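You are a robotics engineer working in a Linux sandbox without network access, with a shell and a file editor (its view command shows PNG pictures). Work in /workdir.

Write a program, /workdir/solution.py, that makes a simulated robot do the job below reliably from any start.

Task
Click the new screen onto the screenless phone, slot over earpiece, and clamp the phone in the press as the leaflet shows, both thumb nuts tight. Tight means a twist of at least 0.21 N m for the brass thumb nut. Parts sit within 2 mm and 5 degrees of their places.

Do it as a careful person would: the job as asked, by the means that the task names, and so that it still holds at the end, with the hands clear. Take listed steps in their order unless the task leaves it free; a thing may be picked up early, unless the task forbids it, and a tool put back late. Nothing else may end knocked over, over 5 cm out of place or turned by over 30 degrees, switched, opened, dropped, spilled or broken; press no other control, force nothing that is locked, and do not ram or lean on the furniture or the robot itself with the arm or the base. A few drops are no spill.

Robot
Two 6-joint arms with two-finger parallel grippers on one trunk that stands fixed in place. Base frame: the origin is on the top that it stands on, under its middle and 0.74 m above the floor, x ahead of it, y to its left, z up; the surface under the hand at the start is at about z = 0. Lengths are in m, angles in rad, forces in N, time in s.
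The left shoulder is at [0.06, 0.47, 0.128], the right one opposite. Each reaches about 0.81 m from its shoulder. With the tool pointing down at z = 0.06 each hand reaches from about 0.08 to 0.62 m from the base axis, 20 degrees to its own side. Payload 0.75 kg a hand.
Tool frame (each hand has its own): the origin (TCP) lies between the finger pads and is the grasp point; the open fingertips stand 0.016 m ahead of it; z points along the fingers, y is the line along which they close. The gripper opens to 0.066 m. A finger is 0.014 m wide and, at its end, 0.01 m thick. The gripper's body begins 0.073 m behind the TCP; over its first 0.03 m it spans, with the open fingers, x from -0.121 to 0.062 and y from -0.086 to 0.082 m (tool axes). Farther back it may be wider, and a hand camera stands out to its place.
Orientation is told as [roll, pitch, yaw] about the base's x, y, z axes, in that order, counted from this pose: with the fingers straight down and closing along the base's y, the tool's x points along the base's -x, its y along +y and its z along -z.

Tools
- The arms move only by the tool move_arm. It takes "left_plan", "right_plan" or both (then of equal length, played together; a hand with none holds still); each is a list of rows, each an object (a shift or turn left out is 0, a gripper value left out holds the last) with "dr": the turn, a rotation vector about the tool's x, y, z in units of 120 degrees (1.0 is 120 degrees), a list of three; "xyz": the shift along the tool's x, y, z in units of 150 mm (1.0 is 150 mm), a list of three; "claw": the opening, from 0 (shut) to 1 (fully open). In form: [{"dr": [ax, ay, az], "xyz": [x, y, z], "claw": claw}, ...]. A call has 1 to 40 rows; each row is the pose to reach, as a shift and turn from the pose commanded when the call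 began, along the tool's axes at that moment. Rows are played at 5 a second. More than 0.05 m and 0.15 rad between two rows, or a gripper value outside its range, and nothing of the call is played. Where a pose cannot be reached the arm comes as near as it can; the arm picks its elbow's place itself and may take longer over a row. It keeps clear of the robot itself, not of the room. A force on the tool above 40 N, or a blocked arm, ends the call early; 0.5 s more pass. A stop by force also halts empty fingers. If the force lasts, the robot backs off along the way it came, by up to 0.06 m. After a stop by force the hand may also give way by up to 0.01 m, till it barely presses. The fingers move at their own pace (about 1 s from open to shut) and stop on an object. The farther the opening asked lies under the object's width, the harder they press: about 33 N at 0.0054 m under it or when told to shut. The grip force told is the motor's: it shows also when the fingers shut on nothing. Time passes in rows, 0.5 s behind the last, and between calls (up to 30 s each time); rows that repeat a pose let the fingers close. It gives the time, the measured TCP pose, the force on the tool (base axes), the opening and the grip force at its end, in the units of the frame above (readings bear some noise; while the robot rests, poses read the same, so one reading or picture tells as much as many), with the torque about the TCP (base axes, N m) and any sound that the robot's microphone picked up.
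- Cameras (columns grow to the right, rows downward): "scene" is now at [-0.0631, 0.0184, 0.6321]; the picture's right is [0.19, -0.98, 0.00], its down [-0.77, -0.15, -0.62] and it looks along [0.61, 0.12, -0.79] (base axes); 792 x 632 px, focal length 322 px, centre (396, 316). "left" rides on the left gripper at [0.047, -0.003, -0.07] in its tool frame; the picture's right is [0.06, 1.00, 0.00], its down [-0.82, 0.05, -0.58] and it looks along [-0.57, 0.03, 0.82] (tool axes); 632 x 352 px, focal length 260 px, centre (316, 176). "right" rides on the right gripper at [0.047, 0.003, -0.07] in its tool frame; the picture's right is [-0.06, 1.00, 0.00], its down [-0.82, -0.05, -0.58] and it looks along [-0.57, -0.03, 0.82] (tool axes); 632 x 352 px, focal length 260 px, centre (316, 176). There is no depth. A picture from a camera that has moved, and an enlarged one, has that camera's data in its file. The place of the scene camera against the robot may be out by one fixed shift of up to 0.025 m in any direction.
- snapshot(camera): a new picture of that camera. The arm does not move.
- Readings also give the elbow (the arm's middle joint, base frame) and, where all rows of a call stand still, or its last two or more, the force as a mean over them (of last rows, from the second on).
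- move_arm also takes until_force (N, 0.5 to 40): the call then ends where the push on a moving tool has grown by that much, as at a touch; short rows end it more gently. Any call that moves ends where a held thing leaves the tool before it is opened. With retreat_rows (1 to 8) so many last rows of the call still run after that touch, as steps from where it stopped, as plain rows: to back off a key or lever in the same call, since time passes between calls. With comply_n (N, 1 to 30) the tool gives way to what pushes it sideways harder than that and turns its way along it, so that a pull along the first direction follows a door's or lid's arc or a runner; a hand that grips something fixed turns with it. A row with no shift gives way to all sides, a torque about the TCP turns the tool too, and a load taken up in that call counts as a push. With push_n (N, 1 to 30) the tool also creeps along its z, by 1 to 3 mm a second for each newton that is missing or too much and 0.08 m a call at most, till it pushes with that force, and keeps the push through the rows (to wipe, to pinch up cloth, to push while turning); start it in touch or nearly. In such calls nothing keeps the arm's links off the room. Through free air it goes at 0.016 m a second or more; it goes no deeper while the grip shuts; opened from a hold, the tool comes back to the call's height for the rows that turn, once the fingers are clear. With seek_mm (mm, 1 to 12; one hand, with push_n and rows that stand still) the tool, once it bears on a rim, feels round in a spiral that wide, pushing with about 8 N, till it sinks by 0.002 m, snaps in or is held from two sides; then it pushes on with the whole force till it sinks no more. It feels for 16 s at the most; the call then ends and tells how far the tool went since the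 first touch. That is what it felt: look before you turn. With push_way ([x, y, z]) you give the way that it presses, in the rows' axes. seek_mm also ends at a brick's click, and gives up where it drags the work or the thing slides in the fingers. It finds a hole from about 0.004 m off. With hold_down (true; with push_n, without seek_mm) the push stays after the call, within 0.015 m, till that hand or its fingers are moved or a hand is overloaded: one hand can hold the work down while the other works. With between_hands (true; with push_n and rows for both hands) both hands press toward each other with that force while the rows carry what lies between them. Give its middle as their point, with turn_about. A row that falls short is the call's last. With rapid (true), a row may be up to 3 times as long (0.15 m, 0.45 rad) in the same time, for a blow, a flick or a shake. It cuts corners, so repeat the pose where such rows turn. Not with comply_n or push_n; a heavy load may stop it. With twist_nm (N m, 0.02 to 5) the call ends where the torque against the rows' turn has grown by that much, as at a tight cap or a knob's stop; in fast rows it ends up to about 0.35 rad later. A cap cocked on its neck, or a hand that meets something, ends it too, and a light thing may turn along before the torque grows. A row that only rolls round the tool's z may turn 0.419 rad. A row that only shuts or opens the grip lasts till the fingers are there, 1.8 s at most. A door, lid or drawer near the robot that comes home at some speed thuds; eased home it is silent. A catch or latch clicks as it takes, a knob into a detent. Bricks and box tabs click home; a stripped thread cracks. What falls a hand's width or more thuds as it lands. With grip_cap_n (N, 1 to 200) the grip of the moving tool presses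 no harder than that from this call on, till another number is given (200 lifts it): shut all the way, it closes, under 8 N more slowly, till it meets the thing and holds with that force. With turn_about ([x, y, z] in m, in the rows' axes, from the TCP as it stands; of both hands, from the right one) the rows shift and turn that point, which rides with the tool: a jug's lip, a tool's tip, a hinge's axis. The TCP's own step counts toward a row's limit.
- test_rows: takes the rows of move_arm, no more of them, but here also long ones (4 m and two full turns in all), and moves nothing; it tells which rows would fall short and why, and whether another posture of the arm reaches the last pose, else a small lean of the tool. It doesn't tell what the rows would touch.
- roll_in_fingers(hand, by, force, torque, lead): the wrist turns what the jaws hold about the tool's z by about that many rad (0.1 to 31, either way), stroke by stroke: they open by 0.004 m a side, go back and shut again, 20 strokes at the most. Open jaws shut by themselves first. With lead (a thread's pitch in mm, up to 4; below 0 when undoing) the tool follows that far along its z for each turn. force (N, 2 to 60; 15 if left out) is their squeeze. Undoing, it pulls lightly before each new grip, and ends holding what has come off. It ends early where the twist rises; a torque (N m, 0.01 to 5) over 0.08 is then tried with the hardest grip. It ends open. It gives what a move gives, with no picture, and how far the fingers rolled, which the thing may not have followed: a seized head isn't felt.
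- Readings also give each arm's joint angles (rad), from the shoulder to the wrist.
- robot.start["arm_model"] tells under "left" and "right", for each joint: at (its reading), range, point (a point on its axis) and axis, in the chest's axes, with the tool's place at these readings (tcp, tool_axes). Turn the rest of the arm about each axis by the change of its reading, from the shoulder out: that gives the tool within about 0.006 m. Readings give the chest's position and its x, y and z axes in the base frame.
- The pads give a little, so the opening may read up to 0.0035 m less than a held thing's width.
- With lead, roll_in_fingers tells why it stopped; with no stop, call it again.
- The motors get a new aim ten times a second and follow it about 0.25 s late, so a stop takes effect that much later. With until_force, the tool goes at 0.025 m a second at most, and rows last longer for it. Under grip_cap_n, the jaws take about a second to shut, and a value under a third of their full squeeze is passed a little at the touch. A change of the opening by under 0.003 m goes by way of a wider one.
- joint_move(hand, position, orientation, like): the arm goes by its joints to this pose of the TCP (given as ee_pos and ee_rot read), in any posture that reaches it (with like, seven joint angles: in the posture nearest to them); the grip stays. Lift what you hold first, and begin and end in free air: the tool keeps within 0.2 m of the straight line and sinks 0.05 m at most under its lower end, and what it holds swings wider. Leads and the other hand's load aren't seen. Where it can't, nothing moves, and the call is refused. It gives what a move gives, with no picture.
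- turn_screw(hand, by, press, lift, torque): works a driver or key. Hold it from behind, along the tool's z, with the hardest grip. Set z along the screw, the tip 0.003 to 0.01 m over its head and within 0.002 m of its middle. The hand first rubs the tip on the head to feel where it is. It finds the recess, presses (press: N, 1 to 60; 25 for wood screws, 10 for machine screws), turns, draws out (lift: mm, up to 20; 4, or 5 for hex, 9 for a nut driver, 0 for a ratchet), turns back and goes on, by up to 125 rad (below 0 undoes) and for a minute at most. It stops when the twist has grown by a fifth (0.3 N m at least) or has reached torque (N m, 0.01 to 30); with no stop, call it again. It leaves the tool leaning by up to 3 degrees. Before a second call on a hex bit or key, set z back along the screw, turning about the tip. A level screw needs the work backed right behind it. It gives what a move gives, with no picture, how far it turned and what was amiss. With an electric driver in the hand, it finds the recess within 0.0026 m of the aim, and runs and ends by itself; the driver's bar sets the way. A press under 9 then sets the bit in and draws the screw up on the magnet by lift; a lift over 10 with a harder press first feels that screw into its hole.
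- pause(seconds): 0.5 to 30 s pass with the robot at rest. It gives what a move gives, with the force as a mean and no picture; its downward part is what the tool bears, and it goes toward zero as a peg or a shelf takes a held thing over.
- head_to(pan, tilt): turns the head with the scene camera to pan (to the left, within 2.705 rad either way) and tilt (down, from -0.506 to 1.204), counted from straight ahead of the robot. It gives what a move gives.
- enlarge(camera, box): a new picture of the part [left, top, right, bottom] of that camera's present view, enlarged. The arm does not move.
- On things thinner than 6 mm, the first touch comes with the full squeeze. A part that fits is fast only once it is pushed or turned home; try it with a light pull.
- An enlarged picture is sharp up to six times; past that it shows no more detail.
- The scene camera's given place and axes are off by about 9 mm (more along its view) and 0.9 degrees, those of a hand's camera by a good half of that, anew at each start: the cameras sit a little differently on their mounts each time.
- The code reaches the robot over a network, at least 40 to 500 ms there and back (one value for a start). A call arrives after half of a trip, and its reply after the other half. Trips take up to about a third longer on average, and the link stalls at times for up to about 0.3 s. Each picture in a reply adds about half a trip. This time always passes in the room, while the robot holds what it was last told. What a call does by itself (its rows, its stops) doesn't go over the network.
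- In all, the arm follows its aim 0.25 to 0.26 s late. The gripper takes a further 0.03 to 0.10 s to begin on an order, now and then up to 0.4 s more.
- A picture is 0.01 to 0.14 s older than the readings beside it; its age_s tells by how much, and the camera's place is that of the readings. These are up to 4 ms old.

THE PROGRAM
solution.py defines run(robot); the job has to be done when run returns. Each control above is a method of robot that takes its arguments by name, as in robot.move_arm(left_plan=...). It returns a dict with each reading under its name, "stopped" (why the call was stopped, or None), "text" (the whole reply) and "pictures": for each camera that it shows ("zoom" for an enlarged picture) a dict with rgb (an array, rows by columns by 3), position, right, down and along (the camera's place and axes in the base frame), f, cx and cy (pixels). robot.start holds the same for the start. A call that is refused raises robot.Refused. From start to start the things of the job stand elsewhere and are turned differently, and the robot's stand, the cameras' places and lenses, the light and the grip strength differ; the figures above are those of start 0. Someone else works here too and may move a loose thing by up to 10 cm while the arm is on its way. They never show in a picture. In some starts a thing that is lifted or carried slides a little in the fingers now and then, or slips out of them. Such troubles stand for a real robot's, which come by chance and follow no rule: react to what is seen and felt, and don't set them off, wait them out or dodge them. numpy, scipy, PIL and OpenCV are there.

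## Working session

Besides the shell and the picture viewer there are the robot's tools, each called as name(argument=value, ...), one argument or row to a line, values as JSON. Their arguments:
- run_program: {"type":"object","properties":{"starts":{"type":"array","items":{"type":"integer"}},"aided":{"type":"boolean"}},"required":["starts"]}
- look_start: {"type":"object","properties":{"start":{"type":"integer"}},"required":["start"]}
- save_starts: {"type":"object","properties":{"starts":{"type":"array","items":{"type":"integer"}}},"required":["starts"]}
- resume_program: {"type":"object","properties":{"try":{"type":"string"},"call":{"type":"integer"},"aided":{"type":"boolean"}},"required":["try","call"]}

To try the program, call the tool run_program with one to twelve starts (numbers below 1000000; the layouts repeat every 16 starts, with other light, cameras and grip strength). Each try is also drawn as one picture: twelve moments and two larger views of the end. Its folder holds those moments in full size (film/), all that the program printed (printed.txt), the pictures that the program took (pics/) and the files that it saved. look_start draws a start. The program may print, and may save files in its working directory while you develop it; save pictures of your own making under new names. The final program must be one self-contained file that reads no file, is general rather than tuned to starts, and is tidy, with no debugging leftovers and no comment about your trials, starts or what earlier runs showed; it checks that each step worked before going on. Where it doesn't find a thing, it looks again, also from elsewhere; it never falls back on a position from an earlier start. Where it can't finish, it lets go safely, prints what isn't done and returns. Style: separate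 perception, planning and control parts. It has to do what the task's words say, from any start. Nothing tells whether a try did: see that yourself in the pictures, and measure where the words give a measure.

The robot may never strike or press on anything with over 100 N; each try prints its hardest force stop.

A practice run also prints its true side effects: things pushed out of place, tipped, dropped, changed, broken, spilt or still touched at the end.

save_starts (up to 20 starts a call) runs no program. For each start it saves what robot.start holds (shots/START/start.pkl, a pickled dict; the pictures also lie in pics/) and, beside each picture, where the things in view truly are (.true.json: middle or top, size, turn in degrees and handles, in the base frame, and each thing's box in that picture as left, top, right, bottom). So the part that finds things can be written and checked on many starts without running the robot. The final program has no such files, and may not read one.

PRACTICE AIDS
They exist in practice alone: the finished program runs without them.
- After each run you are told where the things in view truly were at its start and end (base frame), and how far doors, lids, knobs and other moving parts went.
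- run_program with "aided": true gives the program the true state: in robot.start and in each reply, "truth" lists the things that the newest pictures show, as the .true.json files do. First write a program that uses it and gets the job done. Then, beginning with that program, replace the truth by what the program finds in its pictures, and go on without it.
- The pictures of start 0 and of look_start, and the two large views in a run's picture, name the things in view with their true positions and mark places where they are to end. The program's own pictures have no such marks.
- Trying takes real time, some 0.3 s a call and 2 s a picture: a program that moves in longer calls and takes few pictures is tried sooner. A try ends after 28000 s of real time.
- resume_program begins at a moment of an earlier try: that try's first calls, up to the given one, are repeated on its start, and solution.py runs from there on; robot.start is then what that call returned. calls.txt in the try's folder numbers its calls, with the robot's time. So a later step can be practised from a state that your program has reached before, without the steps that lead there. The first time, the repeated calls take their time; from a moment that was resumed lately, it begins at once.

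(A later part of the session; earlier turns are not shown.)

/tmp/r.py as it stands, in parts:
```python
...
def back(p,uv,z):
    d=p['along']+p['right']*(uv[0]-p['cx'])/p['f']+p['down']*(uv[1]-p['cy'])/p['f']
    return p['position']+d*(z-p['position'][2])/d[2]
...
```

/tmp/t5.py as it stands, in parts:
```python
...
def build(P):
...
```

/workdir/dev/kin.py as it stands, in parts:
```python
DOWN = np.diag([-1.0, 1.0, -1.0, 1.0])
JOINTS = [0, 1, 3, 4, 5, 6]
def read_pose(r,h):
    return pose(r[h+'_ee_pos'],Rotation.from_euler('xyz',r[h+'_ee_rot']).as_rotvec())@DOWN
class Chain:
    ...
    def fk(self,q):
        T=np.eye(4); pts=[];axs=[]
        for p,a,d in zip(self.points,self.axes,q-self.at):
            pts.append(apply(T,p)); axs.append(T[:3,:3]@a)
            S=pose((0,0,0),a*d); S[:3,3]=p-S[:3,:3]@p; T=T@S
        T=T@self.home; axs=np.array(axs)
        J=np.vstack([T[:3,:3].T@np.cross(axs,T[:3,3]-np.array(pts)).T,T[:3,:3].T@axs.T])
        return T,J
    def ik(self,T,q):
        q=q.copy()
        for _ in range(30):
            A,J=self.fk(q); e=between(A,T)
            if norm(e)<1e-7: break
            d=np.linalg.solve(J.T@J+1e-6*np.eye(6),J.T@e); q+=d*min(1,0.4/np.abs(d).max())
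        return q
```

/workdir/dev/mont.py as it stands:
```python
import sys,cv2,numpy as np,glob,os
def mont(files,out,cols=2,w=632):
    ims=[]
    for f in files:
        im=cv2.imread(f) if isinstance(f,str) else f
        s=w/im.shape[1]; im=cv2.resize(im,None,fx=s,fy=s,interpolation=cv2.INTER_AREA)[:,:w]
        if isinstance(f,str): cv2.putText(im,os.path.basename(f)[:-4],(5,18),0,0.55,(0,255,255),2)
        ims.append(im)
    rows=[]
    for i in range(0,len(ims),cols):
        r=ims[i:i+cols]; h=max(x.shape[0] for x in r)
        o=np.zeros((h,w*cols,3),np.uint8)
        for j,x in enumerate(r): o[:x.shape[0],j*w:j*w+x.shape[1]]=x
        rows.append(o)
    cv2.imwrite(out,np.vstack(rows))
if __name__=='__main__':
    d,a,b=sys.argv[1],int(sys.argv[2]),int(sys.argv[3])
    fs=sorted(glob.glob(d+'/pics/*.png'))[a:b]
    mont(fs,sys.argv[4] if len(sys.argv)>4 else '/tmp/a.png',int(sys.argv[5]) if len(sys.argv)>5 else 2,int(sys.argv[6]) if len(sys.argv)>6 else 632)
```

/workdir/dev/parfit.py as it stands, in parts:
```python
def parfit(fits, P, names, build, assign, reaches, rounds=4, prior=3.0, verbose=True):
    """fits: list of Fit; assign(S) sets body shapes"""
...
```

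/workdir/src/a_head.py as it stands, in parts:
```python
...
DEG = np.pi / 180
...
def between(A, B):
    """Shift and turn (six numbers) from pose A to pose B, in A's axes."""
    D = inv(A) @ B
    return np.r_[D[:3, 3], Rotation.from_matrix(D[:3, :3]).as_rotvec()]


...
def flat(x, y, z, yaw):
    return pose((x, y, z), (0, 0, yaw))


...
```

View /tmp/a.png

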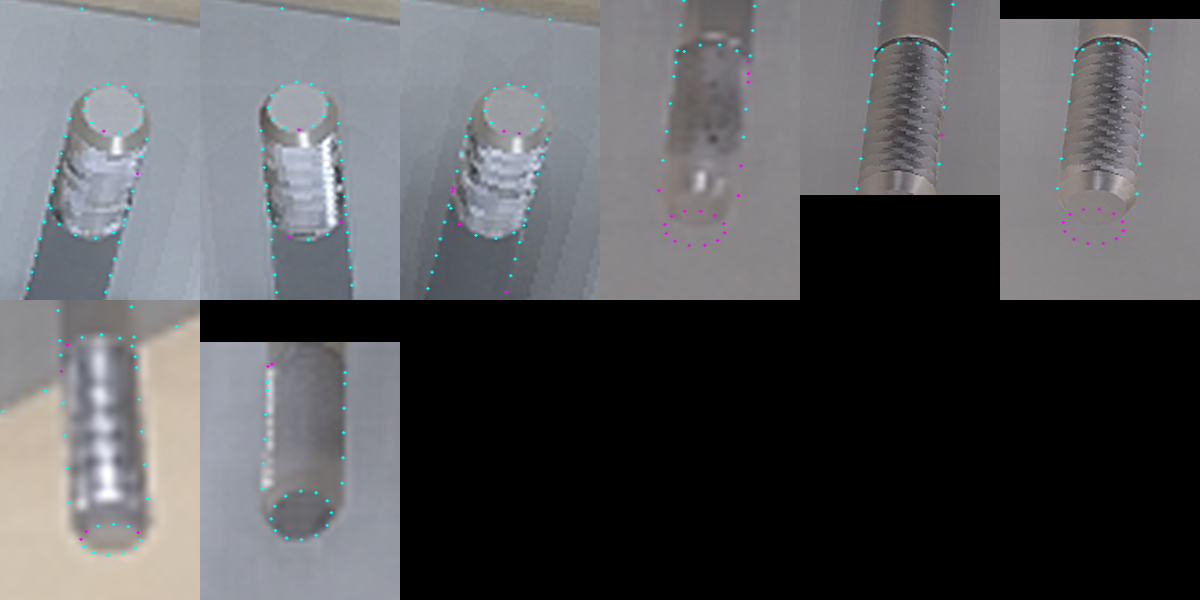

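```bash
cd /workdir
cat > solution.py <<'EOF'
exec(open('/workdir/src/a_head.py').read()+open('/workdir/dev/kin.py').read())
import pickle,time
np.set_printoptions(precision=1,suppress=True,linewidth=200)
def run(robot):
    H=('left','right'); C={h:Chain(robot.start,h) for h in H}; cmd={};q0={}
    def jm(h,T):
        return robot.joint_move(hand=h,position=list(T[:3,3]),orientation=list(Rotation.from_matrix((T@DOWN)[:3,:3]).as_euler('xyz')))
    for h,T in (('right',flat(0.3,-0.26,0.10,1.57)@DOWN),('left',flat(0.32,0.02,0.125,-1.57)@DOWN)):
        r=jm(h,T); cmd[h]=T; q0[h]=C[h].ik(T,np.array(r[h+'_joint angles'])[JOINTS])
    def goq(dqs):
        plans={}
        for h in H:
            rows=[]
            for dq in dqs:
                T=C[h].fk(q0[h]+dq)[0]; d=between(cmd[h],T); rows.append({'xyz':list(d[:3]/0.15),'dr':list(d[3:]/(120*DEG))})
            plans[h+'_plan']=rows; cmd[h]=T
        r=robot.move_arm(**plans)
        return np.array([np.r_[C[h].ik(read_pose(r,h),q0[h])-q0[h]-dqs[-1],(read_pose(r,h)-cmd[h])[:3,3]] for h in H])*1e3
    rng=np.random.default_rng(0)
    B=np.array([0.007,0.013,-0.011,0.007,0.007,0.008])
    for name,amp,N,per,end in (('none',0,1,1,0),('slow1.3',1.3,16,2,0),('fast1.3',1.3,12,1,0),('fast2',2,14,1,0),('fast1.5long',1.5,26,1,0),('fast1.6cut',1.6,10,1,0.5)):
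        E=[];t=time.time()
        for k in range(12):
            dq=rng.normal(0,0.005,6)
            E.append(goq([dq+B*amp*(1-(1-end)*i/N)*(1 if (i//per)%2 else -1) for i in range(N)]+[dq]))
        E=np.array(E)
        print(name,'%.1fs'%((time.time()-t)/12))
        for i,h in enumerate(H): print('  ',h,E[:,i].mean(0),'sd',E[:,i].std(0))
EOF
```

```text
(no output)
```

run_program(
  starts=[0,8],
)

```text
start 0: the program ran to its end; ended at 251 s after 74 calls; force stops 0; side effects: none; picture: runs/007_start0/film.png
truly, at the start (base frame, m): green phone mould middle [0.169, 0.252, 0.014], turned -137.0 degrees; screenless pink phone middle [0.165, -0.232, 0.018], turned -93.0 degrees; black press pad middle [0.329, 0.379, 0.018], turned -95.0 degrees; red pressure plate middle [0.411, 0.371, 0.019], turned -95.0 degrees; new white screen middle [0.251, -0.236, 0.015], turned -93.0 degrees; brass thumb nut middle [0.141, 0.04, 0.008], turned 117.0 degrees; brass thumb nut middle [0.447, -0.216, 0.008], turned 65.0 degrees; grey press mat middle [0.327, 0.379, 0.007], turned -95.0 degrees; grey screen mat middle [0.242, -0.258, 0.007], turned -93.0 degrees; screen press leaflet middle [0.639, 0.113, 0.133], turned -84.0 degrees
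truly, at the end (base frame, m): green phone mould middle [0.169, 0.252, 0.014], turned -137.0 degrees; screenless pink phone middle [0.165, -0.232, 0.018], turned -93.0 degrees; black press pad middle [0.329, 0.379, 0.018], turned -95.0 degrees; red pressure plate middle [0.411, 0.371, 0.019], turned -95.0 degrees; new white screen middle [0.251, -0.236, 0.015], turned -93.0 degrees; brass thumb nut middle [0.141, 0.04, 0.008], turned 117.0 degrees; brass thumb nut middle [0.447, -0.216, 0.008], turned 65.0 degrees; grey screen mat middle [0.242, -0.258, 0.007], turned -93.0 degrees; screen press leaflet middle [0.639, 0.113, 0.133], turned -84.0 degrees; grey press mat middle [0.327, 0.379, 0.007], turned -95.0 degrees
none 0.7s
   left [-0.8 10.6 11.2  0.4 -2.4  1.3 -0.7  2.  -8.8] sd [3.6 4.5 4.8 3.9 3.6 2.8 1.2 1.1 1.6]
   right [-0.9 13.7  7.9  0.9 -0.3  0.1 -2.2 -2.1 -6.5] sd [1.9 3.6 3.5 2.7 3.3 3.1 1.  0.8 1.4]
slow1.3 2.2s
   left [  0.2  21.1   8.3  -0.5   0.8   0.3  -1.1   1.9 -13.4] sd [1.2 2.5 3.3 1.8 3.4 1.7 0.5 0.6 1. ]
   right [-0.4 11.5  7.6  0.4 -0.6 -0.5 -2.1 -1.9 -5.7] sd [1.  2.  2.1 1.2 1.7 2.6 0.5 0.3 0.5]
fast1.3 2.4s
   left [  0.4  22.5   7.6  -0.2   0.4   0.3  -1.1   1.6 -14. ] sd [1.3 4.5 3.2 1.4 2.8 2.8 0.8 0.5 2.9]
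   right [ 0.   9.8  7.4  0.8  2.1  0.4 -2.5 -2.  -5.1] sd [1.5 2.3 2.1 1.6 2.  3.6 0.4 0.7 0.9]
fast2 2.7s
   left [  1.   21.1   6.3  -0.8   1.9   0.8  -1.3   1.5 -12.9] sd [0.9 2.9 4.1 1.2 2.8 1.3 0.4 0.5 2.2]
   right [-0.1 10.1  6.5 -0.9  2.6 -0.8 -2.1 -2.1 -5. ] sd [1.5 2.5 2.2 2.1 1.2 3.1 0.5 0.5 0.6]
fast1.5long 3.5s
   left [  0.9  19.6   6.5  -0.5   0.5   0.8  -1.2   1.3 -12.1] sd [0.9 3.2 3.1 1.1 3.4 2.2 0.3 0.4 1.6]
   right [ 0.7  9.8  6.5 -0.9  0.3  1.4 -1.9 -1.6 -4.8] sd [1.8 1.3 1.6 1.6 1.6 3.  0.5 0.4 0.5]
fast1.6cut 1.7s
   left [  1.   22.5   3.4  -0.1   4.8   1.8  -1.4   1.4 -12.6] sd [1.  4.2 3.6 1.6 3.  2.1 0.5 0.6 2.9]
   right [ 1.7 10.5  6.6  0.2  3.1  0.5 -2.7 -1.6 -5.1] sd [1.2 1.7 1.8 2.1 2.4 1.7 0.5 0.5 0.4]

start 8: the program ran to its end; ended at 252 s after 74 calls; force stops 0; side effects: none; picture: runs/007_start8/film.png
truly, at the start (base frame, m): green phone mould middle [0.155, 0.051, 0.006], turned 80.0 degrees; screenless pink phone middle [0.154, -0.228, 0.018], turned -100.0 degrees; black press pad middle [0.268, 0.329, 0.018], turned -89.0 degrees; red pressure plate middle [0.35, 0.33, 0.019], turned -89.0 degrees; new white screen middle [0.238, -0.243, 0.015], turned -100.0 degrees; brass thumb nut middle [0.391, -0.007, 0.008], turned -86.0 degrees; brass thumb nut middle [0.43, 0.07, 0.008], turned -136.0 degrees; grey press mat middle [0.266, 0.329, 0.007], turned -89.0 degrees; screen press leaflet middle [0.602, -0.057, 0.133], turned -87.0 degrees; grey screen mat middle [0.227, -0.263, 0.007], turned -100.0 degrees
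truly, at the end (base frame, m): green phone mould middle [0.155, 0.051, 0.006], turned 80.0 degrees; screenless pink phone middle [0.154, -0.228, 0.018], turned -100.0 degrees; black press pad middle [0.268, 0.329, 0.018], turned -89.0 degrees; red pressure plate middle [0.35, 0.33, 0.019], turned -89.0 degrees; new white screen middle [0.238, -0.243, 0.015], turned -100.0 degrees; brass thumb nut middle [0.391, -0.007, 0.008], turned -86.0 degrees; brass thumb nut middle [0.43, 0.07, 0.008], turned -136.0 degrees; grey screen mat middle [0.227, -0.263, 0.007], turned -100.0 degrees; screen press leaflet middle [0.602, -0.057, 0.133], turned -87.0 degrees; grey press mat middle [0.266, 0.329, 0.007], turned -89.0 degrees
none 0.7s
   left [-1.2 12.6  5.7 -0.4  2.2  0.6 -0.3  1.9 -8.2] sd [2.6 4.7 3.6 4.1 3.7 3.3 1.1 0.7 2.1]
   right [-2.2 15.7  4.6  1.  -0.  -2.5 -1.2 -1.7 -6.2] sd [3.  4.2 2.8 2.9 3.5 2.8 1.2 0.7 1.3]
slow1.3 2.3s
   left [  0.   21.4   8.2   1.   -1.   -1.3  -1.1   1.5 -13.6] sd [0.9 2.7 3.6 1.9 4.8 2.  0.4 0.5 1.5]
   right [-0.3 10.6  8.3 -0.4  0.2 -0.7 -2.3 -2.2 -5.6] sd [1.6 1.2 1.6 1.8 2.  3.  0.3 0.5 0.4]
fast1.3 2.5s
   left [ -0.1  19.4   8.6   0.    0.5   0.4  -1.    1.9 -12.6] sd [1.1 4.5 2.3 1.  2.4 2.  0.4 0.7 2.6]
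   right [-0.5  9.8  8.2 -0.7  1.1 -1.4 -2.2 -2.4 -5.3] sd [1.5 1.5 1.9 1.8 1.8 2.7 0.7 0.5 0.6]
fast2 2.6s
   left [  1.   20.6   6.6   0.2   2.3  -0.3  -1.5   1.5 -12.6] sd [0.6 2.7 3.  1.3 2.7 1.8 0.5 0.5 1.7]
   right [-0.1  9.4  8.3 -0.9  2.5 -1.7 -2.5 -2.5 -5.2] sd [1.4 1.7 1.4 1.5 0.9 2.7 0.4 0.4 0.3]
fast1.5long 3.5s
   left [  0.7  20.4   4.5   0.4   2.5   0.3  -1.2   1.2 -11.9] sd [0.7 3.5 2.4 1.3 2.7 1.  0.4 0.6 1.7]
   right [ 0.1 10.1  8.3 -0.7  1.2 -0.9 -2.4 -2.3 -5.4] sd [1.2 0.9 0.9 2.  1.5 3.5 0.3 0.3 0.3]
fast1.6cut 1.7s
   left [  0.9  21.6   4.    0.5   4.2  -0.1  -1.4   1.4 -12.4] sd [1.  4.6 5.  1.6 3.3 2.4 0.6 0.8 1.5]
   right [ 1.9  9.9  8.3 -1.8  2.7  1.7 -2.9 -2.2 -5.3] sd [1.5 2.1 1.9 1.4 2.2 2.4 0.6 0.6 0.6]
```

```bash
cd /workdir; ls -la . src dev runs; cat src/a_head.py
```

```text
.:
total 44
drwxr-xr-x  9 agent agent 4096 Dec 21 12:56 .
drwxr-xr-x 22 root  root  4096 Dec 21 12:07 ..
drwx------  3 agent agent 4096 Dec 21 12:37 .config
drwxr-xr-x  3 agent agent 4096 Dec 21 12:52 dev
drwxr-xr-x  2 agent agent 4096 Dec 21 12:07 pics
drwxr-xr-x  9 agent agent 4096 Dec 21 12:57 runs
drwxr-xr-x 18 agent agent 4096 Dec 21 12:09 shots
-rw-r--r--  1 agent agent 1623 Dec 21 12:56 solution.py
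drwxr-xr-x  2 agent agent 4096 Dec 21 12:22 src
drwxr-xr-x  3 agent agent 4096 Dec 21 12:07 start0

dev:
total 52
drwxr-xr-x 3 agent agent 4096 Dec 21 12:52 .
drwxr-xr-x 9 agent agent 4096 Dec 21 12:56 ..
-rw-r--r-- 1 agent agent 1799 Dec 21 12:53 P.pkl
drwxr-xr-x 2 agent agent 4096 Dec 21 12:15 __pycache__
-rw-r--r-- 1 agent agent  638 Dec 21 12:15 base.py
-rw-r--r-- 1 agent agent  510 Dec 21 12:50 fingerP.pkl
-rw-r--r-- 1 agent agent  559 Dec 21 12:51 fingers_dev.py
-rw-r--r-- 1 agent agent 1291 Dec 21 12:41 kin.py
-rw-r--r-- 1 agent agent  920 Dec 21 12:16 mont.py
-rw-r--r-- 1 agent agent 1826 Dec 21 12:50 parfit.py
-rw-r--r-- 1 agent agent 4373 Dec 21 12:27 shapes_dev.py
-rw-r--r-- 1 agent agent 1234 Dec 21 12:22 util.py

runs:
total 36
drwxr-xr-x 9 agent agent 4096 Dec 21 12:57 .
drwxr-xr-x 9 agent agent 4096 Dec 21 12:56 ..
drwxr-xr-x 4 agent agent 4096 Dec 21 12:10 002_start0
drwxr-xr-x 4 agent agent 4096 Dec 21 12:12 003_start0
drwxr-xr-x 4 agent agent 4096 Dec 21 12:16 004_start0
drwxr-xr-x 4 agent agent 4096 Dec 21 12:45 005_start0
drwxr-xr-x 4 agent agent 4096 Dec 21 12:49 006_start0
drwxr-xr-x 4 agent agent 4096 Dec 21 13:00 007_start0
drwxr-xr-x 4 agent agent 4096 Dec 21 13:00 007_start8

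src:
total 36
drwxr-xr-x 2 agent agent  4096 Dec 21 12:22 .
drwxr-xr-x 9 agent agent  4096 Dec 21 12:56 ..
-rw-r--r-- 1 agent agent  6528 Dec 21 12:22 a_head.py
-rw-r--r-- 1 agent agent 17135 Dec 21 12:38 c_vision.py
"""Fit a new screen to a phone and clamp it in the screen press.

The program has four parts: geometry (poses and the shapes of the things),
perception (finding those shapes in pictures), control (moving the soft arms
precisely) and planning (grasps and the steps of the leaflet).
"""
import cv2
import numpy as np
from scipy.spatial import ConvexHull
from scipy.spatial.transform import Rotation

MM = 1e-3
DEG = np.pi / 180


# =============================================================================
# Geometry
# =============================================================================

def pose(position=(0, 0, 0), turn=(0, 0, 0)):
    """A 4 x 4 pose from a position and a rotation vector."""
    T = np.eye(4)
    T[:3, :3] = cv2.Rodrigues(np.array(turn, float))[0]
    T[:3, 3] = position
    return T


def inv(T):
    out = np.eye(4)
    out[:3, :3] = T[:3, :3].T
    out[:3, 3] = -T[:3, :3].T @ T[:3, 3]
    return out


def between(A, B):
    """Shift and turn (six numbers) from pose A to pose B, in A's axes."""
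    D = inv(A) @ B
    return np.r_[D[:3, 3], Rotation.from_matrix(D[:3, :3]).as_rotvec()]


def moved(T, step):
    """The pose T after a shift and turn in its own axes."""
    return T @ pose(step[:3], step[3:])


def shifted(T, shift):
    """The pose T after a shift in the base's axes."""
    return pose(shift) @ T


def raised(T, height):
    return shifted(T, (0, 0, height))


def apply(T, points):
    return np.asarray(points, float) @ T[:3, :3].T + T[:3, 3]


def flat(x, y, z, yaw):
    return pose((x, y, z), (0, 0, yaw))


def yaw_of(T):
    return np.arctan2(T[1, 0], T[0, 0])


def tilt_of(T):
    return np.arccos(np.clip(T[2, 2], -1, 1))


def wrap(angle):
    return (angle + np.pi) % (2 * np.pi) - np.pi


def norm(v):
    return float(np.linalg.norm(v))


def spread(xy, z, tilt, yaw):
    """Standard deviations of a pose, given in mm and degrees."""
    return np.array([xy * MM, xy * MM, z * MM, tilt * DEG, tilt * DEG, yaw * DEG])


ANY = (0, 0, 0)
LIGHTER = (0.58, 0.58, 0.58)
DARKER = (-0.58, -0.58, -0.58)
BLUER = (-0.7, 0, 0.7)
LESS_RED = (-0.8, 0.6, 0)


class Shape:
    """What a camera can see of a thing. Sizes are given in mm and kept in m.

    Edges are points with a tangent. Their contrast is the change of colour
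    from the left of the tangent to its right, or ANY. Rods are upright
    cylinders, whose outline depends on the view. Solids hide what is behind
    them. Patches (class, weight, x0, x1, y0, y1) tell the colours from above.
    """

    def __init__(self, top=0.0, width=0.0, length=0.0):
        self.top, self.width, self.length = top * MM, width * MM, length * MM
        self.edges = np.zeros((0, 10))
        self.rods = []
        self.solids = []
        self.patches = []

    def _add(self, points, tangents, contrast, weight):
        rest = np.tile(np.r_[contrast, weight], (len(points), 1))
        self.edges = np.vstack([self.edges, np.c_[points * MM, tangents, rest]])

    def line(self, a, b, count, contrast=ANY, weight=1.0):
        a, b = np.array(a, float), np.array(b, float)
        t = (np.arange(count) + 0.8) / (count + 0.6)
        self._add(a + t[:, None] * (b - a), np.tile((b - a) / norm(b - a), (count, 1)), contrast, weight)

    def ring(self, x, y, z, radius, count, contrast=ANY, weight=1.0, start=0.0, sweep=2 * np.pi):
        a = start + sweep * (np.arange(count) + 0.5) / count
        points = np.c_[x + radius * np.cos(a), y + radius * np.sin(a), np.full(count, z)]
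        self._add(points, np.c_[-np.sin(a), np.cos(a), np.zeros(count)], contrast, weight)

    def frame(self, x0, x1, y0, y1, z, counts, contrast=ANY, weight=1.0, corner=0.0):
        """A level rectangle, with round corners if their radius is given."""
        c = corner
        self.line((x0 + c, y0, z), (x1 - c, y0, z), counts[0], contrast, weight)
        self.line((x1, y0 + c, z), (x1, y1 - c, z), counts[1], contrast, weight)
        self.line((x1 - c, y1, z), (x0 + c, y1, z), counts[0], contrast, weight)
        self.line((x0, y1 - c, z), (x0, y0 + c, z), counts[1], contrast, weight)
        if c:
            for k, (x, y) in enumerate([(x1 - c, y1 - c), (x0 + c, y1 - c), (x0 + c, y0 + c), (x1 - c, y0 + c)]):
                self.ring(x, y, z, c, 3, contrast, weight, k * np.pi / 2, np.pi / 2)

    def rod(self, x, y, z0, z1, radius, count, weight=1.0):
        self.rods.append((x * MM, y * MM, z0 * MM, z1 * MM, radius * MM, count, weight))

    def hull(self, points):
        planes = ConvexHull(np.array(points, float) * MM).equations
        self.solids.append(np.unique(planes.round(7), axis=0))

    def block(self, x0, x1, y0, y1, z0, z1, corner=0.0):
        c = 0.6 * corner
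        outline = [(x, y) for x in (x0 + c, x1 - c) for y in (y0, y1)]
        outline += [(x, y) for x in (x0, x1) for y in (y0 + c, y1 - c)]
        self.hull([(x, y, z) for x, y in outline for z in (z0, z1)])

    def drum(self, x, y, z0, z1, radius):
        angles = np.arange(16) * np.pi / 8
        self.hull([(x + radius * np.cos(a), y + radius * np.sin(a), z) for a in angles for z in (z0, z1)])

    def edges_from(self, eye):
        """All edges, with the rods' outlines as seen from a point."""
        parts = [self.edges]
        for x, y, z0, z1, radius, count, weight in self.rods:
            bearing = np.arctan2(eye[1] - y, eye[0] - x)
            half = np.arccos(min(1.0, radius / max(np.hypot(eye[0] - x, eye[1] - y), 1e-6)))
            for a in (bearing - half, bearing + half):
                rows = np.tile([x + radius * np.cos(a), y + radius * np.sin(a), 0, 0, 0, 1, *ANY, weight], (count, 1))
                rows[:, 2] = z0 + (z1 - z0) * (np.arange(count) + 0.5) / count
                parts.append(rows)
        return np.vstack(parts)


class Body:
    """A shape (or a camera) with its pose, which may ride on another body."""

    def __init__(self, name, shape=None, local=None, parent=None):
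        self.name, self.shape, self.parent = name, shape, parent
        self.local = np.eye(4) if local is None else local

    @property
    def world(self):
        return self.local if self.parent is None else self.parent.world @ self.local

    def attach(self, parent):
        world = self.world
        self.parent = parent
        self.put(world)

    def put(self, world):
        self.local = world if self.parent is None else inv(self.parent.world) @ world

    def rides_on(self, other):
        return self is other or (self.parent is not None and self.parent.rides_on(other))
```

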